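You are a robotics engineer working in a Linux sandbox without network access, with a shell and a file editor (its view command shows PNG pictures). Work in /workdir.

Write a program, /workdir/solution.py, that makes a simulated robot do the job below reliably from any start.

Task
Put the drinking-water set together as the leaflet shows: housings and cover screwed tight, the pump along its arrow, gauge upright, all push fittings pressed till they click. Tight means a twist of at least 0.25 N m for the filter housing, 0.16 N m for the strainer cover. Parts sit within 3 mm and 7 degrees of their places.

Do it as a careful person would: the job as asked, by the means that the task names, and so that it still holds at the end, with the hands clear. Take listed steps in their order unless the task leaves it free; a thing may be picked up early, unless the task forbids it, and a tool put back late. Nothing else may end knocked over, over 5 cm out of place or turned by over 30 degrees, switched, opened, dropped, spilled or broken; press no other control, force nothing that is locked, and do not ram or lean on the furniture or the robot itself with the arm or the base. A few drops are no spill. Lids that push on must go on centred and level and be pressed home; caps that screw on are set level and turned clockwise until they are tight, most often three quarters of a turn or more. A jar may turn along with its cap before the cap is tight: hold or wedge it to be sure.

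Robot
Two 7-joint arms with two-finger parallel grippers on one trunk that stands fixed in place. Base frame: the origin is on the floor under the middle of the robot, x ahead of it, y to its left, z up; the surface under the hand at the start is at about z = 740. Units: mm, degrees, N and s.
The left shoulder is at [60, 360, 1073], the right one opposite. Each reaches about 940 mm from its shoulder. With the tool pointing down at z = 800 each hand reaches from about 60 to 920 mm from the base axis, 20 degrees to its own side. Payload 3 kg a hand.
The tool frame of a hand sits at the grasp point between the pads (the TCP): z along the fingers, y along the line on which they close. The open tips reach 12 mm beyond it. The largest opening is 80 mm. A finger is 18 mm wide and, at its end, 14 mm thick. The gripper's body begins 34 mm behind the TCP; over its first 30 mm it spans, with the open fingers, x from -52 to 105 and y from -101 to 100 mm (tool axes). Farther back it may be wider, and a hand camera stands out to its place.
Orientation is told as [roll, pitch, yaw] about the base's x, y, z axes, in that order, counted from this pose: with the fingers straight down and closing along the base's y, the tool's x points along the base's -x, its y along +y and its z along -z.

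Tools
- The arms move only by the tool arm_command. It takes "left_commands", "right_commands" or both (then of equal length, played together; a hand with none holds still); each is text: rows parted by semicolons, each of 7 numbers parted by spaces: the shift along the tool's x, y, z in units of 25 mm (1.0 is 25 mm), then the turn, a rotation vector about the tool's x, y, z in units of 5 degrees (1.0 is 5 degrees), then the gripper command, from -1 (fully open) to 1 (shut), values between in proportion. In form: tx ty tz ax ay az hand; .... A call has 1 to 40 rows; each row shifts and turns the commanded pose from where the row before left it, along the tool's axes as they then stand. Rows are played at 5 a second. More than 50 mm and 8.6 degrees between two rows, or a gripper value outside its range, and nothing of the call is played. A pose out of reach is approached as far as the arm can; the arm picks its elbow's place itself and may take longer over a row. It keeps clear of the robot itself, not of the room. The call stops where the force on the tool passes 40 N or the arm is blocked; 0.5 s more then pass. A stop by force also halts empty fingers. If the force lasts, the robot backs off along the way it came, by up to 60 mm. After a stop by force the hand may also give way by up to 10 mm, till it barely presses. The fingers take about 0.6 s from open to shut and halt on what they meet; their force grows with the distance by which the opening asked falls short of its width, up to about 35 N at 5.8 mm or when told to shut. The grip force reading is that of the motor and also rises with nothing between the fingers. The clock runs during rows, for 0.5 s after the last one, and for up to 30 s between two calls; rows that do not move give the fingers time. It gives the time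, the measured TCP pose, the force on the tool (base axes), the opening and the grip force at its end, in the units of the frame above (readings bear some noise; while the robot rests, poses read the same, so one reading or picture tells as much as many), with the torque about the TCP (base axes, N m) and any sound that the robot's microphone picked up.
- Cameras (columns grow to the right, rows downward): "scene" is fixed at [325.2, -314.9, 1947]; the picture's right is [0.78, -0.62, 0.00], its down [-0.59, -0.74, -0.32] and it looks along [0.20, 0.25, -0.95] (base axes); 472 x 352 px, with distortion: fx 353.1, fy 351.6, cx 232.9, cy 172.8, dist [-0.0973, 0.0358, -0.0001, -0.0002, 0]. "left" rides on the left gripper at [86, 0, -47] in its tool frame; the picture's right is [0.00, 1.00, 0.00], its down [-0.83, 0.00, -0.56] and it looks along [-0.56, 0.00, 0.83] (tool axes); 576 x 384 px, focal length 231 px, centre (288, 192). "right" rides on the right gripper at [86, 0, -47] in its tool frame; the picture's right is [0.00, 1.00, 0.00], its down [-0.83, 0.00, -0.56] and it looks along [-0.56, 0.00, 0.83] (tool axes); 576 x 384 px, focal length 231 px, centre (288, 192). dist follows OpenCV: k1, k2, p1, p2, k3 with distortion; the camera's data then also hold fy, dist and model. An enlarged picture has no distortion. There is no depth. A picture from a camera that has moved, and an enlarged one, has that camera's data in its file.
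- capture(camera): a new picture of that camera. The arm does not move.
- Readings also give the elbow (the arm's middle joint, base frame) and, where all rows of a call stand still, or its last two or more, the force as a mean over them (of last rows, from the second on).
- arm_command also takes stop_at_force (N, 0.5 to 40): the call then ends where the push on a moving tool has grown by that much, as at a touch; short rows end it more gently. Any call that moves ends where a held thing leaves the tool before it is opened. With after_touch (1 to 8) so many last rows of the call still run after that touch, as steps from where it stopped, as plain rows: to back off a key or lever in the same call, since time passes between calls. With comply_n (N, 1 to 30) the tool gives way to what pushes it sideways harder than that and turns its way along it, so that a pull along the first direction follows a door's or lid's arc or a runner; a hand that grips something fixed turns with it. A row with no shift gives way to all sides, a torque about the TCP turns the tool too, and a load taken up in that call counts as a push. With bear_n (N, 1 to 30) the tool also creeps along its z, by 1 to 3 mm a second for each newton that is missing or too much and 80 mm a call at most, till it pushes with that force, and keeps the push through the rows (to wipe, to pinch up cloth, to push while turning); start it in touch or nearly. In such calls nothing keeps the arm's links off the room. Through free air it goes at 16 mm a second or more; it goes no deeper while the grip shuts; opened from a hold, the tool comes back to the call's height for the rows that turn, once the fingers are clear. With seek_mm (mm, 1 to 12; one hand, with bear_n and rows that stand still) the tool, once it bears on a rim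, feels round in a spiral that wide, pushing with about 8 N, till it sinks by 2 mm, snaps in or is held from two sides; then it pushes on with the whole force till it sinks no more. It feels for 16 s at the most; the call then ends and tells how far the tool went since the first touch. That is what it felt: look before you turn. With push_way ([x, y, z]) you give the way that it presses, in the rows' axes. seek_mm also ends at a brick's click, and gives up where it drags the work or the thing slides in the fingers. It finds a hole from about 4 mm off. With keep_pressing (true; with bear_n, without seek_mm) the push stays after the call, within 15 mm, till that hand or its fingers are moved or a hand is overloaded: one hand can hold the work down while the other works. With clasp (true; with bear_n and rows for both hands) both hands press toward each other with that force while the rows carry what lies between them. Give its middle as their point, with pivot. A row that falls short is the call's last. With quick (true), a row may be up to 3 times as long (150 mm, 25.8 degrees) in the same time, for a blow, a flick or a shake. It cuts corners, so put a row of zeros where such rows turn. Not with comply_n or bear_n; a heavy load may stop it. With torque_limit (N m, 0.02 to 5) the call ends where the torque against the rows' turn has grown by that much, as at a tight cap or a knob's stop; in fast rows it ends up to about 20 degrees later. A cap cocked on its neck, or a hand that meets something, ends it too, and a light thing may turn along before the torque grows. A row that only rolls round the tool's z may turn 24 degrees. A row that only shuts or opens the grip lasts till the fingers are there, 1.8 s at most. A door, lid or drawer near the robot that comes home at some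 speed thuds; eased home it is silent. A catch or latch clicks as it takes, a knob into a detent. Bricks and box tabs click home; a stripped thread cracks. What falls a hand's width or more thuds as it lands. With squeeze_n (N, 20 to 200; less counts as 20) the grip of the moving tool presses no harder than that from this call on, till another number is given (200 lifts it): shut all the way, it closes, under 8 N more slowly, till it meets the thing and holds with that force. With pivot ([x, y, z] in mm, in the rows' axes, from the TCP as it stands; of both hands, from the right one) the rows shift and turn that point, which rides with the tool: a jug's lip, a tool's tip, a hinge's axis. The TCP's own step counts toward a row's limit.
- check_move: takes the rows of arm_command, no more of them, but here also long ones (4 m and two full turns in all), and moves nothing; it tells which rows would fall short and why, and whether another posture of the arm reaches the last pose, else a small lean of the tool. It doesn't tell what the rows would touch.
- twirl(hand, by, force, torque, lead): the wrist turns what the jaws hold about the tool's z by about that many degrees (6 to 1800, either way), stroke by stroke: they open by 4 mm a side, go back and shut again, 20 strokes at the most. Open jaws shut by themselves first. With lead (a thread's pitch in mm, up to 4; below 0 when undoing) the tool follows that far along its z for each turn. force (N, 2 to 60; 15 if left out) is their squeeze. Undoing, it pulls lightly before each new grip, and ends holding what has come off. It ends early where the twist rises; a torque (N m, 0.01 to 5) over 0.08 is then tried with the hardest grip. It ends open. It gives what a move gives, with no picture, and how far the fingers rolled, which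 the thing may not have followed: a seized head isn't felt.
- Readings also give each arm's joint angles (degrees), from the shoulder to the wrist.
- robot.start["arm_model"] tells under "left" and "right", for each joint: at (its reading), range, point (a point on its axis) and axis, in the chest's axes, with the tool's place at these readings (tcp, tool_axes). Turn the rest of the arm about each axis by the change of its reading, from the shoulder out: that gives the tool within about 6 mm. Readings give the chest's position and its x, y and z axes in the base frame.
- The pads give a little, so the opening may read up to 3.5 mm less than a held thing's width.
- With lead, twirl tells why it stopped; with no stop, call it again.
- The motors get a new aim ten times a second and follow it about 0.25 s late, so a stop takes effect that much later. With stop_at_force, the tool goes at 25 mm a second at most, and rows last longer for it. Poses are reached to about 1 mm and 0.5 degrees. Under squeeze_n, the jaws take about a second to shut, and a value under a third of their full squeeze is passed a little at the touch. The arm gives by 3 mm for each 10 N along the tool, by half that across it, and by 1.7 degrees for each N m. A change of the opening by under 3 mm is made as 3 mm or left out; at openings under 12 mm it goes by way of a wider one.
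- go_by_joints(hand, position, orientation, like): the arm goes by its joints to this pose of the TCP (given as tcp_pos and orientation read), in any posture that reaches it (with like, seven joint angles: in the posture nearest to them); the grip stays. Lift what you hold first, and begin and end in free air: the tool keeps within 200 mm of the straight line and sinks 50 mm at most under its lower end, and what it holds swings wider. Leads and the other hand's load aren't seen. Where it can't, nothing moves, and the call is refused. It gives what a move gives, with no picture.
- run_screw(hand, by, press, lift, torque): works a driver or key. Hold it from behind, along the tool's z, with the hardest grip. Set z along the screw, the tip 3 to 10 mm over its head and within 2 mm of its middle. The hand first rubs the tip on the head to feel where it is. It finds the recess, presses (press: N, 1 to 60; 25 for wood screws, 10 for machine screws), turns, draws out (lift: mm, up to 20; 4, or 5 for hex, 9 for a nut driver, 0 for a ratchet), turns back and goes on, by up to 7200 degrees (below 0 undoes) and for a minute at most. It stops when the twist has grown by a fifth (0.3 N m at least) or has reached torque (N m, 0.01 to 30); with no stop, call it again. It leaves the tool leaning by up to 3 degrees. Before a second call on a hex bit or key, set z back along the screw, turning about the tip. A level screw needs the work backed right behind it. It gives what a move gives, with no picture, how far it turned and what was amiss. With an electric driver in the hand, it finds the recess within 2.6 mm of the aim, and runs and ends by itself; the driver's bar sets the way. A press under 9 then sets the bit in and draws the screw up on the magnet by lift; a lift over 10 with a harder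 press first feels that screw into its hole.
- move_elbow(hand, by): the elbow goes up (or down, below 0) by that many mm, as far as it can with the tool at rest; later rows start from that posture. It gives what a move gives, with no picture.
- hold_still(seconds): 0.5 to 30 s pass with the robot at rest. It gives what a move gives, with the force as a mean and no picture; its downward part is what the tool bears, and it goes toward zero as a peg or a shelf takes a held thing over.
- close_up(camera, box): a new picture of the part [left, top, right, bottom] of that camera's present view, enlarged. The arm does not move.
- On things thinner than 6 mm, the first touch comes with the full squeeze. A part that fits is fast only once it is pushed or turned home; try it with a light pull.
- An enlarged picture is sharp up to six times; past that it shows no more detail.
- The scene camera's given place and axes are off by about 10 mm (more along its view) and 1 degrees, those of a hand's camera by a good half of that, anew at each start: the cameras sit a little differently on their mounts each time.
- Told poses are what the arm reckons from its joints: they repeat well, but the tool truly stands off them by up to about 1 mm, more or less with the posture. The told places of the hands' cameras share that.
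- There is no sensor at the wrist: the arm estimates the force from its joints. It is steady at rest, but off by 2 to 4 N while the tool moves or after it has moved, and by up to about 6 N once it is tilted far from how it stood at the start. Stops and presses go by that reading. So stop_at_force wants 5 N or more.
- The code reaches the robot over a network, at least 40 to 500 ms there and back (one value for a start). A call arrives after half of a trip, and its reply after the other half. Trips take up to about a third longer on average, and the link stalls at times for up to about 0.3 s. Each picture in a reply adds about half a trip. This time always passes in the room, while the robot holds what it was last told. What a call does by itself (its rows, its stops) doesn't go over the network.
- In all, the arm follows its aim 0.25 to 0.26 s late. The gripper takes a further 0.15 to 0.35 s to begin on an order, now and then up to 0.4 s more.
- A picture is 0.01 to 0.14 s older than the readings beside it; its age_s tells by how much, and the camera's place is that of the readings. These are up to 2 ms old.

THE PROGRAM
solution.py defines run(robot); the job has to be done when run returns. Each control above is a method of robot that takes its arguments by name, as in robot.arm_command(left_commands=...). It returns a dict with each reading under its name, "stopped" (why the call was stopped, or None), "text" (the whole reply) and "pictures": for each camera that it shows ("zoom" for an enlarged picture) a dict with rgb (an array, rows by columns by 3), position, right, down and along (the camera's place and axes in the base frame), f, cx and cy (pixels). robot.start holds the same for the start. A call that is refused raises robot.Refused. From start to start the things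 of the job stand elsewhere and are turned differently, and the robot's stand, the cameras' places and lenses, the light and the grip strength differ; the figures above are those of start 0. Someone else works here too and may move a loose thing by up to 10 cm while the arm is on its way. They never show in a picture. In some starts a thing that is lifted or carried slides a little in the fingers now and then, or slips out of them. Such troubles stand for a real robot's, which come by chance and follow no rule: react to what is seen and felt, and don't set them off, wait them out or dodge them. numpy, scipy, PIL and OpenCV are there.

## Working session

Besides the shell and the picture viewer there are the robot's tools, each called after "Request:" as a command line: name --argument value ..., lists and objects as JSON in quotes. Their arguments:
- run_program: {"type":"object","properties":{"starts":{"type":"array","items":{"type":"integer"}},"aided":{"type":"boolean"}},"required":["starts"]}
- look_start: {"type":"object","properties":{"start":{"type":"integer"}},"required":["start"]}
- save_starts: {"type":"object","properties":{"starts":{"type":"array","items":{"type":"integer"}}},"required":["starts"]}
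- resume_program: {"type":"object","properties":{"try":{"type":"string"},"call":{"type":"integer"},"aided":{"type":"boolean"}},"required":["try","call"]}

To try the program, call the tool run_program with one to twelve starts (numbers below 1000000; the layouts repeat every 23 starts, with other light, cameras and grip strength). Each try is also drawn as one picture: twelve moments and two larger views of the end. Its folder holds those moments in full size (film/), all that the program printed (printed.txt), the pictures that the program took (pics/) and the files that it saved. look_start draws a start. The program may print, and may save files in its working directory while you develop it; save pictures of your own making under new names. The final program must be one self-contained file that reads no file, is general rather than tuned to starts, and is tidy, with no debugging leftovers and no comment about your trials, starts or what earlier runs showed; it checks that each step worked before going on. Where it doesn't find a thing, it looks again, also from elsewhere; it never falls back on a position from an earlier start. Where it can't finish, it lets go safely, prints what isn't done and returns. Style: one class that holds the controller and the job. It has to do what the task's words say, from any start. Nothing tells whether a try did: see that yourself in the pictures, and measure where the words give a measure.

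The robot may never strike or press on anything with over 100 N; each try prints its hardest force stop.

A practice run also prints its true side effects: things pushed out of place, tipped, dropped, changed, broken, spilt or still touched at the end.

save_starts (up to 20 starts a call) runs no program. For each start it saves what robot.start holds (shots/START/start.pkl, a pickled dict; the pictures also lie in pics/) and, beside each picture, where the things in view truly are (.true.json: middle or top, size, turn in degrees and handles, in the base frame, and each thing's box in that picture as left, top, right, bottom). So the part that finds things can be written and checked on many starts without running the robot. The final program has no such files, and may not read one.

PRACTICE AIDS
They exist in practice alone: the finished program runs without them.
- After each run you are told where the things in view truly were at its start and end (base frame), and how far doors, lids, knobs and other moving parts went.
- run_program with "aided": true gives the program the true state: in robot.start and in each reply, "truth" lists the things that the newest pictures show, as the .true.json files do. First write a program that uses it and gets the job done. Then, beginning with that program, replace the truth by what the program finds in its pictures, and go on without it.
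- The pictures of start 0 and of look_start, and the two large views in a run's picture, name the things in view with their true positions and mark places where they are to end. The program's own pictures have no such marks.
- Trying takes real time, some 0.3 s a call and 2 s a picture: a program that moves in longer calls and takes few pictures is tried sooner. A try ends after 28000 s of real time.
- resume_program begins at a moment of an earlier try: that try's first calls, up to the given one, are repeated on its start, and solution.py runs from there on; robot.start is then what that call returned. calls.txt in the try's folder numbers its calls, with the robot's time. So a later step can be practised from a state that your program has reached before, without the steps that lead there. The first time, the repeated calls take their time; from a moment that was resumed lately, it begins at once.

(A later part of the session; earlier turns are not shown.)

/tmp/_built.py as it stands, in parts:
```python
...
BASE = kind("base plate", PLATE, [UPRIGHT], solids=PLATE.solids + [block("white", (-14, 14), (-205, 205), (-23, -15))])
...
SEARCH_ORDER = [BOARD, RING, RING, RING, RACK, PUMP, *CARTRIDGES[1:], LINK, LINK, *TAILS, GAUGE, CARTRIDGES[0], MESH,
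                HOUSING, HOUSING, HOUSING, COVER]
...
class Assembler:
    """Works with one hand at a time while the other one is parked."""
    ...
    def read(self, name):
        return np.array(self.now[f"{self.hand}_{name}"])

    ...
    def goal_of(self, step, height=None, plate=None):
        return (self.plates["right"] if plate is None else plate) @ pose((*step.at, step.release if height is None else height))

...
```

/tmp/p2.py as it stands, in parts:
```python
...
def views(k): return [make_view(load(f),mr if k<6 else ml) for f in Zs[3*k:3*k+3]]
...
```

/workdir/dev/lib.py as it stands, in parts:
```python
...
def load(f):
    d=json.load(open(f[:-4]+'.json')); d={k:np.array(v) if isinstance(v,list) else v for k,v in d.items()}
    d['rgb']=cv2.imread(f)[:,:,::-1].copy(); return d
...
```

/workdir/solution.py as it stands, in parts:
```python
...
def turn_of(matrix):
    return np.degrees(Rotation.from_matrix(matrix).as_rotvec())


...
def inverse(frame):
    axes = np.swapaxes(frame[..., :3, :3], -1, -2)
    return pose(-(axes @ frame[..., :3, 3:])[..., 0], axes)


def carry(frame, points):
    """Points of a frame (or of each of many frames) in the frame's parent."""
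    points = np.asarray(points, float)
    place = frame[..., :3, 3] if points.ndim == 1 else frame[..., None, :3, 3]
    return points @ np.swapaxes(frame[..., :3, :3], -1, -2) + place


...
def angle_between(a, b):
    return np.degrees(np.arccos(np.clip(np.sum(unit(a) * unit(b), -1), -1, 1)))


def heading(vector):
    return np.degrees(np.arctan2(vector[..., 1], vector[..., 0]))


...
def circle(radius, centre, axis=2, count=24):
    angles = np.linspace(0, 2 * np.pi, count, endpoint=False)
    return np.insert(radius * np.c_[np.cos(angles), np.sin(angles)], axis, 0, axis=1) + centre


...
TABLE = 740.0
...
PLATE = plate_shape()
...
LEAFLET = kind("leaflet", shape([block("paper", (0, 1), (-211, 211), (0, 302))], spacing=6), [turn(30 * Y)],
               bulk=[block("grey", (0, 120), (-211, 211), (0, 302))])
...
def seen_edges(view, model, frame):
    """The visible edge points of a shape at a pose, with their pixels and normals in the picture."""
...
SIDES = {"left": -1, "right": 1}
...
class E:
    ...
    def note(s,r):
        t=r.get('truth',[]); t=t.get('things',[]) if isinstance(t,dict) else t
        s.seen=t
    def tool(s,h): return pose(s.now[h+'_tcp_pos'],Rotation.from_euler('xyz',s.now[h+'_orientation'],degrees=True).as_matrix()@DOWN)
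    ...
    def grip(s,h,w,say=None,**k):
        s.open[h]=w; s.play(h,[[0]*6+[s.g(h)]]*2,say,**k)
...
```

```bash
cd /workdir && sed -n 270,540p src/70_job.py; ls dev; cat dev/lib.py dev/sim.py dev/mk.sh
```

```text
                        return move
                    for other in gone if move else ():
                        aside = self.leg_for(other, last_step(other.sort), self.others(other), lay=True)
                        if aside:
                            return aside
        return None

    # ------------------------------------------------------------ handling

    def approach(self, move, opening):
        """Comes over a thing and checks on it; gives the tool's pose for the move, or None if it has to be planned anew."""
        thing, expected = move.thing, move.thing.frame
        self.use(move.hand)
        self.jaws(opening)
        self.go(shifted(backed_off(move.tool), 35 * Z))
        if not self.measure(thing):
            self.seek(thing)
        elif is_near(expected, thing.frame, 5, 7):
            return thing.frame @ inverse(expected) @ move.tool
        return None

    def shove(self, push):
        tool = self.approach(push, push.opening)
        if tool is not None:
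            tool = pose(np.append(tool[:2, 3], push.tool[2, 3]), push.tool[:3, :3])
            self.line(shifted(tool, 60 * Z))
            self.line(tool, 5, stop_at_force=10)
            if self.tool()[2, 3] < tool[2, 3] + 3:
                way = push.end[:3, 3] - push.tool[:3, 3]
                self.line(shifted(self.tool(), way), 4, stop_at_force=14)
                self.line(shifted(self.tool(), -4 * unit(way)))
                push.thing.frame = push.target
            self.line(shifted(self.tool(), 70 * Z))
            self.seek(push.thing)

    def take(self, leg):
        """Picks a thing up; tells whether it is held."""
        thing, hold = leg.thing, leg.hold
        tool = self.approach(leg, hold.opening)
        if tool is None:
            return False
        self.line(backed_off(tool))
        self.settle(backed_off(tool))
        for _ in range(2):
            if not self.line(tool, 5, stop_at_force=9):
                self.settle(tool)
                break
        if is_near(tool, self.tool(), 3, 3):
            self.jaws(hold.width if thing.sort is RING else 0.0, squeeze_n=thing.sort.squeeze)
            if abs(self.read("grip_width") - hold.width + 1) < 4.5:
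                grip = hold.frame @ pose((inverse(tool) @ self.tool())[:3, 3] * (1, 0, 1))
                self.held = Record(thing=thing, grip=grip, width=self.read("grip_width"))
                self.line(backed_off(self.tool(), 15), 5)
                return True
            self.jaws(hold.opening)
        thing.doubts[leg.mode] += 3
        self.line(backed_off(self.tool()))
        return False

    def check_hold(self, reach):
        """Corrects how the held thing sits in the fingers; gives the view, or None if the thing is gone."""
        thing, tool = self.held.thing, self.tool()
        sort, thing.frame = thing.sort, tool @ inverse(self.held.grip)
        if self.read("grip_width") < self.held.width - 6:
            return None
        view = self.zoom(carry(thing.frame, sort.shape.middle) - reach / 2 * Z, 1.15 * sort.shape.reach + reach / 2 + 8, thing)
        firm, slid = (fit_part([view], sort, thing.frame, spread, spans, axes=tool[:3, :3], pivot=tool[:3, 3], guesses=guesses)
                      for spread, spans, guesses in (((1.2, 0.7, 1.2, 0.5, 1, 0.5), (3, 2, 1.5), 100), ((6, 0.7, 6, 1, 8, 1), (14, 6, 3, 1.5), 2000)))
        fit = slid if slid.score > firm.score + 0.06 else firm
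        if fit.score > sort.plain:
            thing.frame, self.held.grip = fit.frame, inverse(fit.frame) @ tool
        return view if fit.score > sort.plain or sort is not RING else None

    def replan_held(self, leg, lay):
        sort = leg.thing.sort
        holds = [Record(**{**vars(leg.hold), "frame": self.held.grip})] + sort.holds
        starting = np.where(np.arange(2 * len(holds)) == len(holds) * list(SIDES).index(self.hand), 0, np.inf)
        new = plan_leg(self.others(leg.thing), sort, holds, starting, self.goal_of(leg.step), lay)
        if new is None:
            raise RuntimeError(f"the {sort.name} sits badly in the fingers")
        leg.hold, leg.last, leg.target = new.hold, new.last, new.target

    def bring(self, leg):
        """Carries a thing to its place or to a spot on the table; tells whether it is at its place."""
        thing, step, misses = leg.thing, leg.step, 0
        if not self.take(leg):
            return False
        for _ in range(8):
            hover = step.entry + 8 - step.release if leg.last else 20
            self.go(shifted(leg.target @ self.held.grip, hover * Z))
            view = self.check_hold(25)
            if view is None:
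                print(f"the {thing.sort.name} has slipped out")
                self.held = None
                self.seek(thing)
                return False
            if not is_near(leg.hold.frame, self.held.grip, 5, 5):
                self.replan_held(leg, not leg.last)
                continue
            target = leg.target
            if leg.last:
                target = self.sight_seat(view, step, thing) @ inverse(self.plates["right"]) @ target
            if self.lower(target @ self.held.grip, hover, misses) or not leg.last:
                self.let_go(leg.hold.release)
                thing.frame = target
                return leg.last and self.is_seated(thing, step)
            self.line(shifted(target @ self.held.grip, hover * Z), 8)
            misses += 1
            if misses == 3:
                thing.doubts[leg.mode] += 6
                self.replan_held(leg, True)
        raise RuntimeError(f"the {thing.sort.name} can't be put down")

    def lower(self, tool, hover, feel):
        """Sets the held thing straight down; with feel, it feels round for the way in. Tells whether it got down."""
        self.settle(shifted(tool, hover * Z))
        if hover > 40 and not self.line(shifted(tool, 14 * Z), 4, stop_at_force=8):
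            self.settle(shifted(tool, 14 * Z))
        for attempt in range(2):
            if attempt and feel:
                self.play(np.zeros((2, 6)), bear_n=8, seek_mm=4, push_way=(-self.tool()[2, :3]).tolist())
            self.line(shifted(self.tool(), (tool[2, 3] - 3 - self.tool()[2, 3]) * Z), 2, stop_at_force=7)
            if self.tool()[2, 3] < tool[2, 3] + 3:
                return True
        return False

    def let_go(self, opening):
        self.jaws(opening)
        self.held = None
        self.line(backed_off(self.tool()), 12)
        self.line(shifted(self.tool(), 25 * Z))

    def is_seated(self, thing, step):
        """Looks whether a part that was let go sits at its place."""
        if step.finish == "screw":
            return True
        thing.frame = seat = shifted(thing.frame, (step.seat + (step.finish == "press") - step.release) * Z)
        if not self.measure(thing, (1.5, 1.5, 1.5, 1, 1, 2)):
            self.seek(thing)
            return False
        return is_near(seat, thing.frame, 4, 5)

    def screw(self, thing, step):
        """Turns a housing or the cover down, stroke by stroke, till it is tight; tells whether it is."""
        hold = thing.sort.holds[0]
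        opening, yaws = hold.width + 18.0, np.arange(0, 360, 10)
        tools = self.goal_of(step, step.seat) @ pose(axes=about(2, yaws)) @ hold.frame
        free = headroom(height_maps(self.others(thing), filled=thing)[:1], hand_points(tools, opening))[0] > 0
        arcs = np.array([np.abs(wrap(yaws[~free] - yaw)).min(initial=110) - 10 for yaw in yaws])
        seventh = np.array([posture(hand, tools).joints[:, 6] for hand in SIDES])
        arcs = np.minimum(arcs, np.minimum(seventh - LIMITS[0, 6], LIMITS[1, 6] - seventh) - 35)
        number = self.go_to_best(tools, opening, self.others(thing), np.where(arcs >= 20, -arcs / 15, np.inf), above=55)
        arc = arcs[list(SIDES).index(self.hand), number]
        plate = self.sight_seat(self.zoom(carry(self.plates[self.hand], (*step.at, 20)), 110, thing), step, thing)
        start = shifted(plate @ inverse(self.plates["right"]) @ tools[number] @ pose(axes=turn(-arc * Z)), (step.release - step.seat) * Z)
        self.line(shifted(start, 40 * Z))
        self.line(start, 5, stop_at_force=9)
        turned = 0.0
        while turned < 1900 and is_near(start, self.tool(), 4, 3):
            self.settle(start)
            stopped = self.call("twirl", hand=self.hand, by=float(2 * arc), force=30, torque=step.torque, lead=THREAD_PITCH)
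            turned += self.now.get("fingers rolled", 0)
            self.openings[self.hand] = float(self.read("grip_width"))
            if stopped:
                break
            start[2, 3] = max(tools[0, 2, 3], start[2, 3] - THREAD_PITCH * arc / 180)
            self.play(np.tile([0, 0, 0, 0, 0, -2 * arc / 50], (10, 1)))
            self.line(start)
        tight = "torque asked" in str(self.now["stopped"]) and turned > 700
        self.line(shifted(self.tool(), 55 * Z), 15)
        return tight

    def press(self, thing, step):
        """Presses a fitting home with the shut fingertips; tells whether it clicked."""
        leans = [np.eye(3)] + [turn(tilt * axis) for tilt in (6, 12, 20) for axis in (X, -X, Y, -Y)]
        axes = np.array([turn(yaw * Z) @ DOWN @ lean for yaw in range(0, 360, 15) for lean in leans])
        tilts = angle_between(axes[:, :, 2], -Z)
        for y in (-27.5, 27.5) if thing.sort is LINK else (0.0,):
            top = carry(self.goal_of(step, step.seat), (0, y, thing.sort.shape.hull[:, 2].max()))
            tools = pose(top - 12.3 * axes[:, :, 2], axes)
            tool = tools[self.go_to_best(tools, 0.0, self.others(thing), tilts / 6, above=20)]
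            plate = self.sight_seat(self.zoom(top - 25 * Z, 60, thing), step, thing)
            tool = plate @ inverse(self.plates["right"]) @ tool
            self.settle(shifted(tool, 15 * Z))
            self.line(shifted(tool, -4 * Z), 2, stop_at_force=6)
            clicks = self.clicks
            for force in (14, 22, 30):
                if self.clicks == clicks:
                    self.play(np.zeros((8, 6)), bear_n=force, push_way=(-self.tool()[2, :3]).tolist())
            self.line(shifted(self.tool(), 25 * Z), 10)
        return self.clicks > 0

    # ------------------------------------------------------------ the job

    def carry_out(self, move):
        """Makes a move; after a mishap the hand is emptied and lifted."""
        try:
            return move.act(move)
        except RuntimeError as mishap:
            print(mishap)
            if self.held:
                self.set_down()
            self.line(shifted(self.tool(), 40 * Z))
            return False

    def set_down(self):
        """Puts the held thing on the table as it is."""
        thing, axes = self.held.thing, (self.tool() @ inverse(self.held.grip))[:3, :3]
        spots = lay_poses(height_maps(self.others(thing)), thing.sort)
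        tools = np.array([resting(thing.sort.shape, axes, spot[:3, 3], TABLE) for spot in spots]) @ self.held.grip
        only = np.array([[0.0 if hand == self.hand else np.inf] for hand in SIDES])
        tool = tools[self.go_to_best(tools, self.openings[self.hand], self.others(thing), only, above=20)]
        self.lower(tool, 20, False)
        thing.frame = self.tool() @ inverse(self.held.grip)
        self.let_go(min(80.0, float(self.read("grip_width")) + 20))

    def clear_the_back(self):
        """Brings forward the parts that the growing set would shut in."""
        fixed = [thing for thing in self.others() if not thing.loose]
        for thing in sorted((thing for thing in self.others() if thing.loose), key=lambda thing: -thing.sort.shape.reach):
            step = last_step(thing.sort)
            for _ in range(7):
                if thing.lost or pick_cost(fixed + self.built_before(step), thing) < min(pick_cost(fixed, thing), 20) + 3:
                    break
                move = self.next_move([thing], step, lay=True)
                if move is None:
                    break
                self.carry_out(move)

    def mount(self, step):
        """Does one step of the leaflet; tells whether it is done."""
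        for _ in range(14):
            things = [thing for thing in self.things if thing.sort is step.sort and thing.loose]
            if all(thing.lost for thing in things):
                self.seek(things[0])
            move = self.next_move([thing for thing in things if not thing.lost], step)
            if move is None:
                return False
            self.clicks = 0
            if self.carry_out(move):
                done = step.finish is None or getattr(self, step.finish)(move.thing, step)
                move.thing.frame, move.thing.loose = self.goal_of(step, step.seat), False
                return done
        return False

    def run(self):
        undone = list(STEPS)
        try:
            self.survey()
            self.clear_the_back()
            for step in STEPS:
                if self.mount(step):
                    undone = [other for other in undone if other is not step]
                    print(f"{step.sort.name}: in place")
            self.go(PARKS[self.hand])
        except (RuntimeError, self.robot.Refused) as trouble:
            print(f"stopped: {trouble}")
        print("not done: " + ", ".join(step.sort.name for step in undone) if undone else "the set is together")


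def run(robot):
    Assembler(robot).run()
ba.py
base.py
cal.pkl
e1.py
e2.py
exp_base.py
found
gt.pkl
lib.py
mk.sh
mont.py
sim.py
import glob,json,os,sys,time,pickle
_src=''.join(open(f).read() for f in sorted(glob.glob('/workdir/src/*.py')))
open('/tmp/_built.py','w').write(_src)
exec(compile(_src,'/tmp/_built.py','exec'))
np.set_printoptions(precision=2,suppress=True,linewidth=200)
def load(f):
    d=json.load(open(f[:-4]+'.json')); d={k:np.array(v) if isinstance(v,list) else v for k,v in d.items()}
    d['rgb']=cv2.imread(f)[:,:,::-1].copy(); return d
def overlay(view,items,scale=1,gain=1.0):
    im=cv2.resize(np.clip(view.rgb[:,:,::-1]*gain,0,255).astype('u1'),None,fx=scale,fy=scale,interpolation=cv2.INTER_CUBIC)
    for m,fr in items:
        e=seen_edges(view,m,fr)
        for s in e.spots: cv2.circle(im,tuple((((s+.5)*scale-.5)*8).round().astype(int).tolist()),6,(0,255,255),-1,cv2.LINE_AA,3)
    return im
def mont(ims,cols,out='/tmp/m.png',scale=1.0):
    ims=[cv2.imread(i) if isinstance(i,str) else i for i in ims]
    h,w=ims[0].shape[:2]
    ims=[cv2.resize(i,(int(w*scale),int(h*scale)),interpolation=cv2.INTER_AREA if scale<1 else cv2.INTER_CUBIC) for i in ims]
    while len(ims)%cols: ims.append(ims[0]*0)
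    cv2.imwrite(out,np.vstack([np.hstack(ims[i:i+cols]) for i in range(0,len(ims),cols)]))
def fit_dims(views,build,dims,frame,spread,viewspread=(.5,.5,.5,.1,.1,.1),spans=(4,3,2,1.5,1.2,1),sd=1.5,contrast=12,mountspread=None,fixed=()):
    """dev: fit dimensions, pose, per-view errors"""
    names=[k for k in dims if k not in fixed]; dims=dict(dims); d0=dict(dims); n=len(names)
    groups={}
    gi=[groups.setdefault(tuple(v.told[:3,3].round(-1)),len(groups)) for v in views]
    G=len(groups); x=np.zeros(n+12+6*G)
    sp=np.r_[[sd]*n,np.maximum(spread,1e-3),mountspread or [1e-3]*6,list(viewspread)*G]
    base=[v.camera.copy() for v in views]
    def cam(x,i): return base[i]@nudge(x[n+6:n+12])@nudge(x[n+12+6*gi[i]:n+18+6*gi[i]])
    def fr(x): return shifted(pose(frame[:3,3],turn(x[n+3:n+6])@frame[:3,:3]),x[n:n+3])
    def mk(x): return build(Record(**{**d0,**{k:d0[k]+x[j] for j,k in enumerate(names)}}))
    for span in spans:
        m=mk(x); ms=[]
        for j in range(n):
            y=x.copy(); y[j]+=1e-4; ms.append(mk(y))
        R=[];Pl=[];W=[];F=[]
        for i,v in enumerate(views):
            v.camera=cam(x,i); f=fr(x); e=seen_edges(v,m,f)
            if len(e.points)<4: continue
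            J=np.zeros((len(e.points),len(x))); eye=carry(inverse(f),v.camera[:3,3])
            for j in range(n):
                p=outline(ms[j],eye)[0]
                if len(p)==len(e.keep): J[:,j]=((pixels(v,carry(f,p[e.keep]))-e.spots)*e.normals).sum(1)/e.scale*1e4
            for j in list(range(n,n+12))+list(range(n+12+6*gi[i],n+18+6*gi[i])):
                y=x.copy(); y[j]+=1e-4
                J[:,j]=((pixels(v,carry(fr(y),e.points),cam(y,i))-e.spots)*e.normals).sum(1)/e.scale*1e4
            a,b=find_steps(v,e,span,contrast); R.append(J*sp);Pl.append(a);W.append(b);F.append(np.full(len(a),.5/e.scale))
        R,Pl,W,F=(np.concatenate(q) for q in (R,Pl,W,F)); ch=np.zeros(len(x))
        for w in np.geomspace(span/3,span/6,8):
            w=np.hypot(w,F); l=agreement(Pl,W,R@ch,w[:,None]); s=l/(l.sum(1,keepdims=True)+.25); t=.3/w**2
            M=R.T@(R*(t*s.sum(1))[:,None])+np.eye(len(x)); ch=np.linalg.solve(M,R.T@(t*(s*Pl).sum(1))-x/sp)
        x=x+ch*sp
    for i,v in enumerate(views): v.camera=cam(x,i)
    sdv=np.sqrt(np.diag(np.linalg.inv(M)))*sp
    print(', '.join('%s=%.2f(%.2f)'%(k,d0[k]+x[j],sdv[j]) for j,k in enumerate(names)))
    print('pose',fr(x)[:3,3],turn_of(fr(x)[:3,:3]),'mount',x[n+6:n+12],'view rms',x[n+12:].reshape(-1,6).std(0),'score',l.max(1).mean())
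    return mk(x),fr(x)
def dataset(D):
    d=json.load(open(D+'/data.json')); V={}; Zs=[]
    for l in d['log']:
        v=make_view(load(D+'/'+l['file']+'.png'),np.eye(4)); v.hand=l['hand']; v.tool=np.array(l['tool']); v.blockers=[(finger_solids(80,12),v.tool)]; v.log=l
        if l['kind']=='full': V[l['hand'],l['pose']]=v
        else: Zs.append(v)
    return V,Zs,d['things']
RUNS=sorted(os.path.dirname(r) for r in glob.glob('/workdir/runs/0[01]*_start*/data.json'))
import sys; sys.path.insert(0,'/workdir/dev')
from lib import *
K={k.name:k for k in [BASE,LEAFLET,BOARD,RING,RACK,PUMP,*CARTRIDGES,LINK,*TAILS,GAUGE,MESH,HOUSING,COVER]}
def desc(t): return '%d%s%s'%(round(angle_between(t[:3,2],-Z)),'' if abs(t[2,0])<.05 else 'h' if t[2,0]>0 else 'l','r' if abs(t[2,1])>.1 else '')
def nm(s): return s.name[:2]+s.name.split()[-1][:2]
class S(Assembler):
    out=''
    def bring(s,l):
        s.hand=l.hand; l.thing.frame=l.target
        if l.cost>4.5 or not l.last: s.out+=' %s:%s%s>%s(%.0f)%s'%(nm(l.thing.sort),l.hand[0].upper(),desc(l.tool),desc(l.target@l.hold.frame),l.cost,'.'*int(l.last))
        return l.last
    def shove(s,p):
        s.out+=' PUSH %s %s%s o%d %s(%.0f)'%(nm(p.thing.sort),p.hand[0].upper(),desc(p.tool),p.opening,(p.target-p.thing.frame)[:2,3].round(),p.cost); p.thing.frame=p.target
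    def screw(s,*a): return True
    press=screw
for n in sys.argv[1:]:
    t0=time.time(); s=S(Record(start={})); F=pickle.load(open('/workdir/dev/found/%s.pkl'%n,'rb'))
    for name,f in F: s.note(K[name],f)
    s.plates={h:dict(F)['base plate'] for h in SIDES}; s.floor=TABLE; s.clear_the_back(); s.out+=' ||'
    for st in STEPS:
        if not s.mount(st):
            th=[x for x in s.things if x.sort is st.sort and x.loose][0]; s.out+=' FAIL %s%s'%(nm(th.sort),th.frame[:2,3].round()); th.loose=False; th.frame=s.goal_of(st,st.seat)
    print(n,'%.0fs'%(time.time()-t0),s.out,flush=True)
#!/bin/bash
cd /workdir; cat src/[0-5]*.py dev/exp_base.py $1 > solution.py; python3 -m py_compile solution.py
```

```bash
cd /workdir && cat > dev/trace.py <<'EOF'


# ---------------- dev tracing
import time as _time, pickle as _pickle, traceback as _tb
np.set_printoptions(precision=1, suppress=True, linewidth=220)
_D = [0]
_N = [0]
_PIC = [0]
def _f(fr):
    if fr is None: return 'None'
    return '%s ax%s yaw%.0f' % (fr[:3, 3], np.round(fr[:3, 2] * 100), heading(fr[:3, 0]))
def _desc(t): return '%d%s%s' % (round(angle_between(t[:3, 2], -Z)), '' if abs(t[2, 0]) < .05 else 'h' if t[2, 0] > 0 else 'l', 'r' if abs(t[2, 1]) > .1 else '')
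def _p(*a): print('  ' * _D[0] + ' '.join(str(x) for x in a), flush=True)
def _wrap(name, before=None, after=None):
    old = getattr(Assembler, name)
    def new(s, *a, **k):
        if before: _p('>', name, 't=%.0f c=%d' % (s.now['time'], _N[0]), before(s, *a, **k))
        _D[0] += 1
        try: r = old(s, *a, **k)
        finally: _D[0] -= 1
        if after: _p('<', name, after(s, r, *a, **k))
        return r
    setattr(Assembler, name, new)
_oldcall = Assembler.call
def _call(s, control, **k):
    _N[0] += 1
    try: r = _oldcall(s, control, **k)
    except s.robot.Refused as e:
        _p('REFUSED', control, e); raise
    o = {a: b for a, b in k.items() if not a.endswith('commands') and a not in ('position', 'orientation', 'like', 'hand')}
    if r or s.now.get('heard') or control == 'twirl' or 'bear_n' in o or 'squeeze_n' in o:
        _p('.', control, o, 'c=%d' % _N[0], 'tcp', s.read('tcp_pos'), 'F', s.read('force'), 'w', s.read('grip_width'), 'heard', s.now.get('heard'), 'rolled', s.now.get('fingers rolled'), 'STOP', r)
    return r
Assembler.call = _call
_oldview = Assembler.view_of
def _view(s, p):
    _N[0] += 1; _PIC[0] += 1
    return _oldview(s, p)
Assembler.view_of = _view
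_LOUD = [0]
_oldfit = fit_pose
_FITS = []
def fit_pose(views, model, frame, spread, **k):
    r = _oldfit(views, model, frame, spread, **k)
    if _LOUD[0]:
        _p('fit pic%d' % _PIC[0], 'plate' if model is PLATE else '', 'score %.2f n%d' % (r.score, r.count), r.values)
        v = views[0]
        im = np.clip(v.rgb[:, :, ::-1], 0, 255).astype('u1').copy()
        for q in seen_edges(v, model, r.frame).spots: cv2.circle(im, tuple((q * 8).round().astype(int).tolist()), 5, (0, 255, 255), -1, cv2.LINE_AA, 3)
        _FITS.append(1); cv2.imwrite('f%03d_%d.jpg' % (_PIC[0], len(_FITS)), im, [1, 80])
    return r
def _loud(name):
    old = getattr(Assembler, name)
    def new(s, *a, **k):
        _LOUD[0] += 1
        try: return old(s, *a, **k)
        finally: _LOUD[0] -= 1
    setattr(Assembler, name, new)
for _n in ('measure', 'sight_seat', 'check_hold'): _loud(_n)
def _state(s):
    return dict(mounts=s.mounts, plates=s.plates, bench=s.bench, hand=s.hand, openings=s.openings, things=[(t.sort.name, t.frame, t.lost, t.loose) for t in s.things])
def _save(s, *a, **k):
    _pickle.dump(_state(s), open('state%04d.pkl' % _N[0], 'wb')); return ''
_wrap('survey', lambda s: '', lambda s, r: _save(s) + str({h: (s.mounts[h][:3, 3], turn_of(s.mounts[h][:3, :3]), _f(s.plates[h])) for h in SIDES}) + ''.join('\n    %s %s' % (t.sort.name, _f(t.frame)) for t in s.things))
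_wrap('mount', lambda s, st: _save(s) + '%d %s' % (st.number, st.sort.name), lambda s, r, st: r)
_wrap('bring', lambda s, l: '%s %s %s>%s mode %d cost %.1f last %s from %s to %s' % (l.thing.sort.name, l.hand, _desc(l.tool), _desc(l.target @ l.hold.frame), l.mode, l.cost, l.last, _f(l.thing.frame), _f(l.target)), lambda s, r, l: r)
_wrap('shove', lambda s, p: '%s %s %s open %d by %s' % (p.thing.sort.name, p.hand, _desc(p.tool), p.opening, (p.target - p.thing.frame)[:3, 3]), lambda s, r, p: _f(p.thing.frame))
_wrap('take', None, lambda s, r, l: '%s %s w %s' % (r, _f(l.thing.frame), s.read('grip_width')))
_wrap('seek', lambda s, t: t.sort.name, lambda s, r, t: '%s %s' % (t.lost, _f(t.frame)))
_wrap('lower', None, lambda s, r, tool, *a: '%s off %s F %s' % (r, (s.tool() - tool)[:3, 3], s.read('force')))
_wrap('is_seated', None, lambda s, r, t, st: '%s %s' % (r, carry(inverse(s.goal_of(st, st.seat, s.plates[s.hand])), t.frame[:3, 3])))
_wrap('replan_held', lambda s, l, lay: 'grip off %s %s' % ((s.held.grip - l.hold.frame)[:3, 3], turn_of(l.hold.frame[:3, :3].T @ s.held.grip[:3, :3])), lambda s, r, l, lay: l.last)
_wrap('screw', lambda s, *a: '', lambda s, r, *a: r)
_wrap('press', lambda s, *a: '', lambda s, r, *a: r)
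_wrap('look_round', lambda s, p, *a: p)
_oldmatch = match
def match(views, sort, *a):
    h = _oldmatch(views, sort, *a)
    _p('match', sort.name, h and '%.2f %.2f %s %s' % (h.share, h.score, h.sure, _f(h.frame)))
    return h
_oldcal = calibrate
def calibrate(v, p):
    r = _oldcal(v, p); _p('calibrate', len(v), r and (r.score, r.values, np.sqrt(np.diag(r.doubt)))); return r
_KINDS = {k.name: k for k in [BASE, LEAFLET] + SEARCH_ORDER}
def run(robot):
    s = Assembler(robot)
    try:
        if RESUME:
            st = _pickle.loads(bytes.fromhex(RESUME))
            def survey():
                s.mounts, s.plates, s.bench, s.hand, s.openings, s.floor = st['mounts'], st['plates'], st['bench'], st['hand'], st['openings'], TABLE
                for name, fr, lost, loose in st['things']:
                    s.note(_KINDS[name], fr); s.things[-1].lost, s.things[-1].loose = lost, loose
            s.survey = survey
            _N[0] = st['calls']
            if st['first']: s.clear_the_back = lambda: None
        else: st = dict(first=0)
        old = s.mount
        s.mount = lambda step: old(step) if st['first'] <= step.number < UNTIL else True
        s.run()
    except Exception:
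        print(_tb.format_exc())
    print('cpu %.0f calls %d' % (_time.process_time(), _N[0]))
EOF
cat > dev/mk.py <<'EOF'
"""mk.py [rundir call] [--until N] : builds a traced solution.py (optionally resuming from a saved state)"""
import sys,glob,pickle,re,os,py_compile
a=sys.argv[1:]; until=99
if '--until' in a: i=a.index('--until'); until=int(a[i+1]); del a[i:i+2]
res=''
if a:
    d=glob.glob('/workdir/runs/%s*'%a[0])[0]; st=pickle.load(open(glob.glob(d+'/**/state%04d.pkl'%int(a[1]),recursive=True)[0],'rb')); st['calls']=int(a[1])
    st['first']=sum(1 for n,f,l,loose in st['things'] if not loose)-4
    for h in ('mounts','plates'): st[h]={k:v.tolist() for k,v in st[h].items()}
    res=pickle.dumps(st,protocol=2) and None
    import numpy as np
    for h in ('mounts','plates'): st[h]={k:np.array(v) for k,v in st[h].items()}
    res=pickle.dumps(st).hex()
src=''.join(open(f).read() for f in sorted(glob.glob('/workdir/src/*.py')))
open('/workdir/solution.py','w').write(src+open('/workdir/dev/trace.py').read()+'RESUME=%r\nUNTIL=%d\n'%(res,until))
py_compile.compile('/workdir/solution.py',doraise=True)
EOF
python3 dev/mk.py --until 6 && python3 -c "import solution"
```

```text
(no output)
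```

Request:
run_program --starts '[0]'

```text
start 0: the program ran to its end; ended at 447 s after 243 calls; force stops 0; side effects: none; picture: runs/028_start0/film.png
truly, at the start (base frame, mm): seal ring middle [522.0, 329.0, 750.0], turned -96.0 degrees; white cartridge middle [604.0, 225.0, 775.0], turned -85.0 degrees; seal ring middle [612.0, 319.0, 750.0], turned -96.0 degrees; black cartridge middle [384.0, 249.0, 775.0], turned -12.0 degrees; seal ring middle [701.0, 309.0, 750.0], turned -96.0 degrees; orange cartridge middle [819.0, 322.0, 775.0], turned -74.0 degrees; strainer mesh middle [583.0, 463.0, 757.0], turned 6.0 degrees; filter housing middle [918.0, -346.0, 768.0], turned 166.0 degrees; filter housing middle [815.0, -208.0, 768.0], turned -89.0 degrees; filter housing middle [466.0, 149.0, 768.0], turned 35.0 degrees; strainer cover middle [528.0, -16.0, 760.0], turned -29.0 degrees; water pump middle [715.0, -421.0, 765.0], turned -146.0 degrees; link pipe middle [449.0, -337.0, 748.0], turned -78.0 degrees; blue hose tail middle [456.0, -80.0, 749.0], turned 45.0 degrees; link pipe middle [890.0, -476.0, 748.0], turned 110.0 degrees; green hose tail middle [817.0, -488.0, 749.0], turned 60.0 degrees
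truly, at the end (base frame, mm): seal ring middle [722.0, 33.0, 786.0], turned -134.0 degrees; white cartridge middle [716.0, 36.0, 823.0], turned -96.0 degrees; seal ring middle [711.0, 37.0, 791.0], turned -179.0 degrees; black cartridge middle [384.0, 249.0, 775.0], turned -12.0 degrees; seal ring middle [712.0, 39.0, 766.0], turned -151.0 degrees; orange cartridge middle [819.0, 322.0, 775.0], turned -74.0 degrees; strainer mesh middle [583.0, 463.0, 757.0], turned 6.0 degrees; filter housing middle [918.0, -346.0, 768.0], turned 166.0 degrees; filter housing middle [815.0, -208.0, 768.0], turned -89.0 degrees; filter housing middle [466.0, 149.0, 768.0], turned 35.0 degrees; strainer cover middle [528.0, -16.0, 760.0], turned -29.0 degrees; water pump middle [715.0, -421.0, 765.0], turned -146.0 degrees; link pipe middle [449.0, -337.0, 748.0], turned -78.0 degrees; blue hose tail middle [456.0, -80.0, 749.0], turned 45.0 degrees; link pipe middle [890.0, -476.0, 748.0], turned 110.0 degrees; green hose tail middle [817.0, -488.0, 749.0], turned 60.0 degrees
': [0.022687333572781358, 0.005234616143142686, 0.9997289050983729]} c=233 tcp [716.   33.5 840.1] F [-4.2  4.5  7.5] w 33.6 heard None rolled None STOP None
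    < lower True off [ 4.4 -6.1  1.1] F [-5.9  3.7 13.2]
      fit pic63  score 0.19 n191 [ 1.5  0.2 -1.9 -0.3  0.9  0. ]
      > seek t=437 c=238 white cartridge
looking for the white cartridge
        > look_round t=437 c=238 [711.9  37.7 740. ]
Traceback (most recent call last):
  File "solution.py", line 1726, in run
    s.run()
    ~~~~~^^
  File "solution.py", line 1616, in run
    if self.mount(step):
       ~~~~~~~~~~^^^^^^
  File "solution.py", line 1725, in <lambda>
    s.mount = lambda step: old(step) if st['first'] <= step.number < UNTIL else True
                           ~~~^^^^^^
  File "solution.py", line 1645, in new
    try: r = old(s, *a, **k)
             ~~~^^^^^^^^^^^^
  File "solution.py", line 1604, in mount
    if self.carry_out(move):
       ~~~~~~~~~~~~~~^^^^^^
  File "solution.py", line 1562, in carry_out
    return move.act(move)
           ~~~~~~~~^^^^^^
  File "solution.py", line 1645, in new
    try: r = old(s, *a, **k)
             ~~~^^^^^^^^^^^^
  File "solution.py", line 1470, in bring
    return leg.last and self.is_seated(thing, step)
                        ~~~~~~~~~~~~~~^^^^^^^^^^^^^
  File "solution.py", line 1645, in new
    try: r = old(s, *a, **k)
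             ~~~^^^^^^^^^^^^
  File "solution.py", line 1503, in is_seated
    self.seek(thing)
    ~~~~~~~~~^^^^^^^
  File "solution.py", line 1645, in new
    try: r = old(s, *a, **k)
             ~~~^^^^^^^^^^^^
  File "solution.py", line 1321, in seek
    hits = [match(views, thing.sort, thing.sort.rests, level, self.bench) for level in {thing.sort.level, TABLE}]
            ~~~~~^^^^^^^^^^^^^^^^^^^^^^^^^^^^^^^^^^^^^^^^^^^^^^^^^^^^^^^^
  File "solution.py", line 1704, in match
    h = _oldmatch(views, sort, *a)
  File "solution.py", line 755, in match
    hits = search(views, sort, rests, level, area)[:4]
           ~~~~~~^^^^^^^^^^^^^^^^^^^^^^^^^^^^^^^^^
  File "solution.py", line 703, in search
    scores.append(sum(layer(label, height)[i:i + grid.shape[0], j:j + grid.shape[1]]
                  ~~~~~~~~~~~~~~~~~~~~~~~~~~~~~~~~~~~~~~~~~~~~~~~~~~~~~~~~~~~~~~~~~~
ZeroDivisionError: division by zero

cpu 55 calls 243
```

```bash
cd /workdir/runs/028_start0 && cut -c1-230 printed.txt | head -190; ls | head -30; tail -3 calls.txt
```

```text
> survey t=0 c=0 
  calibrate 7 (np.float64(0.48901628863277186), array([12.1,  4.7,  1.1,  0. ,  0. , -0.5,  0.4,  8.5, 11.6, -0.1,  0.3,  0.6]), array([0.1, 0.1, 0.2, 0. , 0.1, 0. , 0.1, 0.2, 0.1, 0. , 0. , 0. ]))
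  calibrate 7 (np.float64(0.534810031522044), array([12.4,  4.9,  0.2,  0. ,  0.2, -0.4,  3.6, -1.1,  4.1,  0.1, -0.6, -0.3]), array([0.1, 0.1, 0.2, 0. , 0.1, 0. , 0.1, 0.2, 0.1, 0. , 0. , 0. ]))
  match board 0.93 0.72 True [ 582.3 -388.7  740.5] ax[ -0.   0. 100.] yaw-0
  match seal ring 0.68 0.70 True [522.6 329.4 747.8] ax[ -0.  -0. 100.] yaw19
  match seal ring 0.63 0.67 True [612.  319.4 747.9] ax[  0.   0. 100.] yaw-8
  match seal ring 0.69 0.62 True [701.4 309.4 747.6] ax[  0.   0. 100.] yaw6
  match rack 0.36 0.60 True [610.3 319.8 741. ] ax[  0.  -0. 100.] yaw174
  match pump 0.46 0.40 True [ 715.4 -421.2  739.2] ax[ -0.   0. 100.] yaw-57
  match black cartridge 0.72 0.57 True [384.6 250.1 740.4] ax[ -0.  -0. 100.] yaw8
  match orange cartridge 0.53 0.72 True [819.1 322.8 740.4] ax[ -0.  -0. 100.] yaw11
  match link pipe 0.51 0.45 True [ 468.8 -333.   748.4] ax[-98. -22.  -0.] yaw40
  match link pipe 0.45 0.43 True [ 872.9 -482.9  748.6] ax[94. 34. -0.] yaw-177
  match blue hose tail 0.47 0.42 True [440.6 -62.6 749. ] ax[ 70. -71.  -0.] yaw134
  match green hose tail 0.39 0.37 True [ 797.3 -475.9  749.2] ax[ 87. -50.  -0.] yaw157
  match gauge 0.36 0.50 True [ 516.8 -239.2  740.5] ax[ -0.  -0. 100.] yaw141
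  match white cartridge 0.53 0.70 True [604.2 226.1 740.9] ax[  0.  -0. 100.] yaw3
  match strainer mesh 0.84 0.51 True [582.9 463.  740.1] ax[ -0.  -0. 100.] yaw0
  match filter housing 0.90 0.33 True [509.4 180.7 768.2] ax[-82. -58.   0.] yaw-149
  match filter housing 0.88 0.28 True [ 814.2 -259.7  767.3] ax[ -0. 100.   0.] yaw87
  match filter housing 0.85 0.26 True [ 969.6 -357.6  767.8] ax[-96.  27.  -0.] yaw-16
  match strainer cover 0.90 0.33 True [553.  -29.5 760. ] ax[-87.  49.   0.] yaw151
< survey {'left': (array([ 3.6, -1.1,  4.1]), array([ 0.1, -0.6, -0.3]), '[670.5 -49.8 763.2] ax[  0.  -0. 100.] yaw0'), 'right': (array([ 0.4,  8.5, 11.6]), array([-0.1,  0.3,  0.6]), '[670.2 -50.  764.1] ax[  0.  -0. 100.] yaw-0
    base plate [670.2 -50.  764.1] ax[  0.  -0. 100.] yaw-0
    leaflet [885.5 -12.2 740.2] ax[50.  3. 87.] yaw3
    board [ 582.3 -388.7  740.5] ax[ -0.   0. 100.] yaw-0
    seal ring [522.6 329.4 747.8] ax[ -0.  -0. 100.] yaw19
    seal ring [612.  319.4 747.9] ax[  0.   0. 100.] yaw-8
    seal ring [701.4 309.4 747.6] ax[  0.   0. 100.] yaw6
    rack [610.3 319.8 741. ] ax[  0.  -0. 100.] yaw174
    pump [ 715.4 -421.2  739.2] ax[ -0.   0. 100.] yaw-57
    black cartridge [384.6 250.1 740.4] ax[ -0.  -0. 100.] yaw8
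    orange cartridge [819.1 322.8 740.4] ax[ -0.  -0. 100.] yaw11
    link pipe [ 468.8 -333.   748.4] ax[-98. -22.  -0.] yaw40
    link pipe [ 872.9 -482.9  748.6] ax[94. 34. -0.] yaw-177
    blue hose tail [440.6 -62.6 749. ] ax[ 70. -71.  -0.] yaw134
    green hose tail [ 797.3 -475.9  749.2] ax[ 87. -50.  -0.] yaw157
    gauge [ 516.8 -239.2  740.5] ax[ -0.  -0. 100.] yaw141
    white cartridge [604.2 226.1 740.9] ax[  0.  -0. 100.] yaw3
    strainer mesh [582.9 463.  740.1] ax[ -0.  -0. 100.] yaw0
    filter housing [509.4 180.7 768.2] ax[-82. -58.   0.] yaw-149
    filter housing [ 814.2 -259.7  767.3] ax[ -0. 100.   0.] yaw87
    filter housing [ 969.6 -357.6  767.8] ax[-96.  27.  -0.] yaw-16
    strainer cover [553.  -29.5 760. ] ax[-87.  49.   0.] yaw151
> mount t=52 c=32 0 seal ring
  > bring t=52 c=32 seal ring left 0>0 mode 0 cost 1.2 last True from [701.4 309.4 747.6] ax[  0.   0. 100.] yaw6 to [712.3  38.  783.1] ax[  0.  -0. 100.] yaw-75
      fit pic16  score 0.80 n200 [-0.  -0.1 -0.1  0.  -0.1  0. ]
      . arm_command {'squeeze_n': 200} c=40 tcp [701.7 309.1 753.7] F [-0.3  1.8 -1.1] w 42.4 heard None rolled None STOP None
    < take True [701.3 309.3 747.5] ax[ -0.  -0. 100.] yaw6 w 42.4
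    fit pic17  score 0.23 n149 [-0.4  0.2  0.1 -0.1 -0.   0. ]
    fit pic17  score 0.30 n165 [ 6.3  0.6 -5.4 -0.3  5.2  0. ]
    > replan_held t=87 c=45 grip off [ 7.1 -0.6 -4.8] [ 0.3 -5.2 -0. ]
    < replan_held True
    fit pic18  score 0.29 n164 [ 0.6  0.1  0.7  0.1 -0.9 -0. ]
    fit pic18  score 0.29 n164 [ 0.5  0.1  0.8  0.  -0.9  0. ]
the seal ring has slipped out
    > seek t=90 c=49 seal ring
looking for the seal ring
      > look_round t=90 c=49 [712.9  37.4 740. ]
      match seal ring None
      match seal ring None
      match seal ring None
      match seal ring None
      match seal ring None
      match seal ring None
    < seek True [712.9  37.4 810.9] ax[  0.   0. 100.] yaw-60
  < bring False
  > bring t=149 c=84 seal ring left 0>0 mode 1 cost 2.2 last True from [522.6 329.4 747.8] ax[ -0.  -0. 100.] yaw19 to [712.3  38.  783.1] ax[  0.  -0. 100.] yaw105
      fit pic35  score 0.80 n201 [-0.4 -0.1 -0.6  0.  -0.   0. ]
      . arm_command {'squeeze_n': 200} c=97 tcp [522.8 329.6 753.3] F [-0.9  1.  -1.1] w 42.1 heard None rolled None STOP None
    < take True [522.2 329.2 747.2] ax[ -0.  -0. 100.] yaw19 w 42.1
    fit pic36  score 0.22 n146 [-0.5  0.1 -0.1 -0.  -0.   0. ]
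    fit pic36  score 0.31 n166 [ 6.   0.5 -6.   0.1  6.1  0. ]
    > replan_held t=175 c=102 grip off [-7.1  0.5 -5.4] [-0.1 -6.1 -0. ]
    < replan_held True
    fit pic37  score 0.32 n166 [ 0.4  0.1 -0.  -0.   0.2  0. ]
    fit pic37  score 0.30 n165 [ 0.2  0.1  0.8 -0.4 -1.4  0.1]
    fit pic37 plate score 0.52 n336 [-0.7 -0.8  0.1 -0.   0.   0.1]
      . arm_command {'stop_at_force': 7} c=110 tcp [715.1  30.2 793.2] F [-0.2 -1.   0.2] w 56.5 heard None rolled None STOP stopped in row 12 (left hand): the force on the tool changed by as much as was asked; the commanded pose 
      . arm_command {'stop_at_force': 7} c=111 tcp [714.8  30.2 792.8] F [0.  0.3 0.7] w 56.5 heard None rolled None STOP stopped in row 5 (left hand): the force on the tool changed by as much as was asked; the commanded pose now 
    < lower False off [-0.1 -0.6  9.7] F [0.  0.3 0.7]
    . arm_command {} c=112 tcp [714.9  31.3 810.3] F [ 0.8  1.3 -0.6] w 42.1 heard None rolled None STOP stopped in row 3 (left hand): the held thing left the tool; the commanded pose is now the measured one
    fit pic38  score 0.25 n165 [ 0.  -0.6  0.3 -0.  -1.  -0. ]
    fit pic38  score 0.30 n167 [ 1.1 -0.5  6.5 -0.2  8.3 -0.1]
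the seal ring has slipped out
    > seek t=190 c=116 seal ring
looking for the seal ring
      > look_round t=190 c=116 [712.7  37.3 740. ]
      match seal ring None
      match seal ring None
      match seal ring None
      match seal ring None
      match seal ring None
      match seal ring None
    < seek True [712.7  37.3 811.6] ax[ -0.   0. 100.] yaw120
  < bring False
  > bring t=247 c=151 seal ring left 30l>30l mode 4 cost 4.2 last True from [612.  319.4 747.9] ax[  0.   0. 100.] yaw-8 to [712.3  38.  783.1] ax[  0.  -0. 100.] yaw-105
      fit pic55  score 0.75 n201 [-0.5 -0.1 -0.7 -0.  -0.1  0. ]
      . arm_command {'squeeze_n': 200} c=161 tcp [611.6 319.6 756. ] F [-0.1  0.5 -1.5] w 42.4 heard None rolled None STOP None
    < take True [611.5 319.3 747.1] ax[ -0.   0. 100.] yaw-8 w 42.4
    fit pic56  score 0.70 n134 [-1.4  0.  -0.9  0.1 -1.  -0. ]
    fit pic56  score 0.47 n137 [ 5.6  0.2  4.  -0.1  0.8  0.1]
    fit pic56 plate score 0.50 n758 [-0.7 -0.4  0.1 -0.   0.  -0. ]
      . arm_command {'stop_at_force': 7} c=170 tcp [713.1  39.  799.6] F [-0.7  1.2  3.2] w 55.9 heard None rolled None STOP stopped in row 13 (left hand): the force on the tool changed by as much as was asked; the commanded pose 
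      . arm_command {'stop_at_force': 7} c=171 tcp [712.8  38.6 799.5] F [-2.2  0.5  1.7] w 55.9 heard None rolled None STOP stopped in row 5 (left hand): the force on the tool changed by as much as was asked; the commanded pose n
    < lower False off [ 0.8 -0.   9.9] F [-2.2  0.5  1.7]
    . arm_command {} c=172 tcp [711.4  38.3 816.7] F [-1.   1.2 -1.8] w 41.7 heard None rolled None STOP stopped in row 3 (left hand): the held thing left the tool; the commanded pose is now the measured one
    fit pic57  score 0.16 n134 [-0.4  0.   0.1 -0.   0.3  0. ]
    fit pic57  score 0.42 n137 [ 6.6  0.1  4.2 -0.1 -1.2  0. ]
    > replan_held t=281 c=176 grip off [ 3.1 -0.1  5.1] [-0.   2.3  0. ]
    < replan_held True
    fit pic58  score 0.42 n137 [ 0.5  0.3  0.2  0.1  0.2 -0.1]
    fit pic58  score 0.41 n137 [ 1.7  0.2  0.4  0.3  2.1 -0.1]
    fit pic58 plate score 0.52 n555 [-1.1 -0.8  0.4  0.   0.   0. ]
      . arm_command {'stop_at_force': 7} c=182 tcp [710.8  34.4 805.4] F [-2.3  1.8  1.3] w 55.2 heard None rolled None STOP stopped in row 12 (left hand): the force on the tool changed by as much as was asked; the commanded pose 
      . arm_command {'bear_n': 8, 'seek_mm': 4, 'push_way': [0.46638664033989125, 0.0015438842679768028, 0.8845796279215548]} c=183 tcp [712.4  35.3 804.2] F [-0.4  1.6  5.8] w 55.2 heard None rolled None STOP None
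      . arm_command {'stop_at_force': 7} c=184 tcp [711.4  35.4 804.5] F [-1.6  2.2 -0.5] w 55.2 heard None rolled None STOP stopped in row 4 (left hand): the force on the tool changed by as much as was asked; the commanded pose n
    < lower False off [0.4 1.4 7.4] F [-1.6  2.2 -0.5]
    . arm_command {} c=185 tcp [711.   33.3 825.3] F [-0.9  0.4 -3. ] w 41.4 heard None rolled None STOP stopped in row 3 (left hand): the held thing left the tool; the commanded pose is now the measured one
    fit pic59  score 0.41 n136 [ 0.6 -0.4  1.2  0.1  1.3 -0. ]
    fit pic59  score 0.41 n138 [ 1.8  0.1  1.1  0.3  0.3 -0.1]
    fit pic59 plate score 0.49 n567 [-1.  -0.5  0.5  0.   0.   0. ]
      . arm_command {'stop_at_force': 7} c=191 tcp [711.4  33.8 811.4] F [-1.2 -0.4  1.2] w 41.4 heard None rolled None STOP stopped in row 11 (left hand): the force on the tool changed by as much as was asked; the commanded pose 
      . arm_command {'bear_n': 8, 'seek_mm': 4, 'push_way': [0.48938245174884626, 0.0015220472382041217, 0.8720679441949997]} c=192 tcp [711.2  33.7 808.5] F [-1.  -2.9  6.8] w 41.4 heard None rolled None STOP None
      . arm_command {'stop_at_force': 7} c=193 tcp [711.1  34.8 808.9] F [-1.1  0.5  1.7] w 41.4 heard None rolled None STOP stopped in row 4 (left hand): the force on the tool changed by as much as was asked; the commanded pose n
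    < lower False off [-0.5  0.4 10.4] F [-1.1  0.5  1.7]
    > replan_held t=336 c=194 grip off [0.3 0.1 1.7] [-0.2 -1.5  0.1]
the seal ring sits badly in the fingers
  < lower True off [ 0.4  0.3 -0.8] F [-1.   0.1  3.9]
< mount False
> mount t=349 c=202 1 seal ring
< mount False
> mount t=349 c=202 2 seal ring
< mount False
> mount t=349 c=202 3 white cartridge
  > bring t=349 c=202 white cartridge left 0>0 mode 1 cost 0.2 last True from [604.2 226.1 740.9] ax[  0.  -0. 100.] yaw3 to [712.3  38.  785.1] ax[  0.  -0. 100.] yaw105
      fit pic60  score 0.80 n245 [ 0.1 -0.6 -1.2 -0.2 -0.2 -0. ]
      . arm_command {'squeeze_n': 20} c=213 tcp [604.5 225.3 794.4] F [-0.5  2.  -0.5] w 34.0 heard None rolled None STOP None
    < take True [604.4 225.3 739.7] ax[ -0.   0. 100.] yaw3 w 34.0
    fit pic61  score 0.71 n186 [-0.8 -0.1 -0.1 -0.1  0.8  0. ]
    fit pic61  score 0.71 n186 [-0.9 -0.1 -0.  -0.1  0.8 -0. ]
    fit pic61 plate score 0.53 n614 [-0.4 -0.4  0.2  0.  -0.   0.1]
      . arm_command {'stop_at_force': 7} c=222 tcp [712.4  38.2 843.3] F [0.5 2.6 0. ] w 34.0 heard None rolled None STOP stopped in row 15 (left hand): the force on the tool changed by as much as was asked; the commanded pose now
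      . arm_command {'stop_at_force': 7} c=223 tcp [712.5  38.  843.2] F [-0.2  2.3  0.3] w 34.0 heard None rolled None STOP stopped in row 4 (left hand): the force on the tool changed by as much as was asked; the commanded pose n
    < lower False off [ 0.4 -0.4  4.2] F [-0.2  2.3  0.3]
    fit pic62  score 0.69 n185 [-0.6 -0.1 -0.3  0.1  0.7 -0. ]
    fit pic62  score 0.69 n185 [-0.7 -0.1 -0.3  0.1  0.8  0. ]
    fit pic62 plate score 0.54 n611 [-0.5 -0.5  0.4  0.  -0.   0.1]
      . arm_command {'stop_at_force': 7} c=232 tcp [712.7  38.  843.2] F [ 0.1  2.4 -0.5] w 34.0 heard None rolled None STOP stopped in row 15 (left hand): the force on the tool changed by as much as was asked; the commanded pose 
      . arm_command {'bear_n': 8, 'seek_mm': 4, 'push_way': [0.022687333572781358, 0.005234616143142686, 0.9997289050983729]} c=233 tcp [716.   33.5 840.1] F [-4.2  4.5  7.5] w 33.6 heard None rolled None STOP None
    < lower True off [ 4.4 -6.1  1.1] F [-5.9  3.7 13.2]
      fit pic63  score 0.19 n191 [ 1.5  0.2 -1.9 -0.3  0.9  0. ]
      > seek t=437 c=238 white cartridge
looking for the white cartridge
        > look_round t=437 c=238 [711.9  37.7 740. ]
Traceback (most recent call last):
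  File "solution.py", line 1726, in run
    s.run()
    ~~~~~^^
  File "solution.py", line 1616, in run
    if self.mount(step):
       ~~~~~~~~~~^^^^^^
  File "solution.py", line 1725, in <lambda>
    s.mount = lambda step: old(step) if st['first'] <= step.number < UNTIL else True
                           ~~~^^^^^^
  File "solution.py", line 1645, in new
    try: r = old(s, *a, **k)
             ~~~^^^^^^^^^^^^
  File "solution.py", line 1604, in mount
    if self.carry_out(move):
       ~~~~~~~~~~~~~~^^^^^^
  File "solution.py", line 1562, in carry_out
    return move.act(move)
           ~~~~~~~~^^^^^^
  File "solution.py", line 1645, in new
    try: r = old(s, *a, **k)
             ~~~^^^^^^^^^^^^
  File "solution.py", line 1470, in bring
    return leg.last and self.is_seated(thing, step)
                        ~~~~~~~~~~~~~~^^^^^^^^^^^^^
  File "solution.py", line 1645, in new
    try: r = old(s, *a, **k)
             ~~~^^^^^^^^^^^^
  File "solution.py", line 1503, in is_seated
    self.seek(thing)
    ~~~~~~~~~^^^^^^^
  File "solution.py", line 1645, in new
    try: r = old(s, *a, **k)
             ~~~^^^^^^^^^^^^
  File "solution.py", line 1321, in seek
calls.txt
f016_1.jpg
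f017_2.jpg
f017_3.jpg
f018_4.jpg
f018_5.jpg
f035_6.jpg
f036_7.jpg
f036_8.jpg
f037_10.jpg
f037_11.jpg
f037_9.jpg
f038_12.jpg
f038_13.jpg
f055_14.jpg
f056_15.jpg
f056_16.jpg
f056_17.jpg
f057_18.jpg
f057_19.jpg
f058_20.jpg
f058_21.jpg
f058_22.jpg
f059_23.jpg
f059_24.jpg
f059_25.jpg
f060_26.jpg
f061_27.jpg
f061_28.jpg
f061_29.jpg
241 441.3 s capture
242 446.5 s go_by_joints
243 446.7 s capture
```

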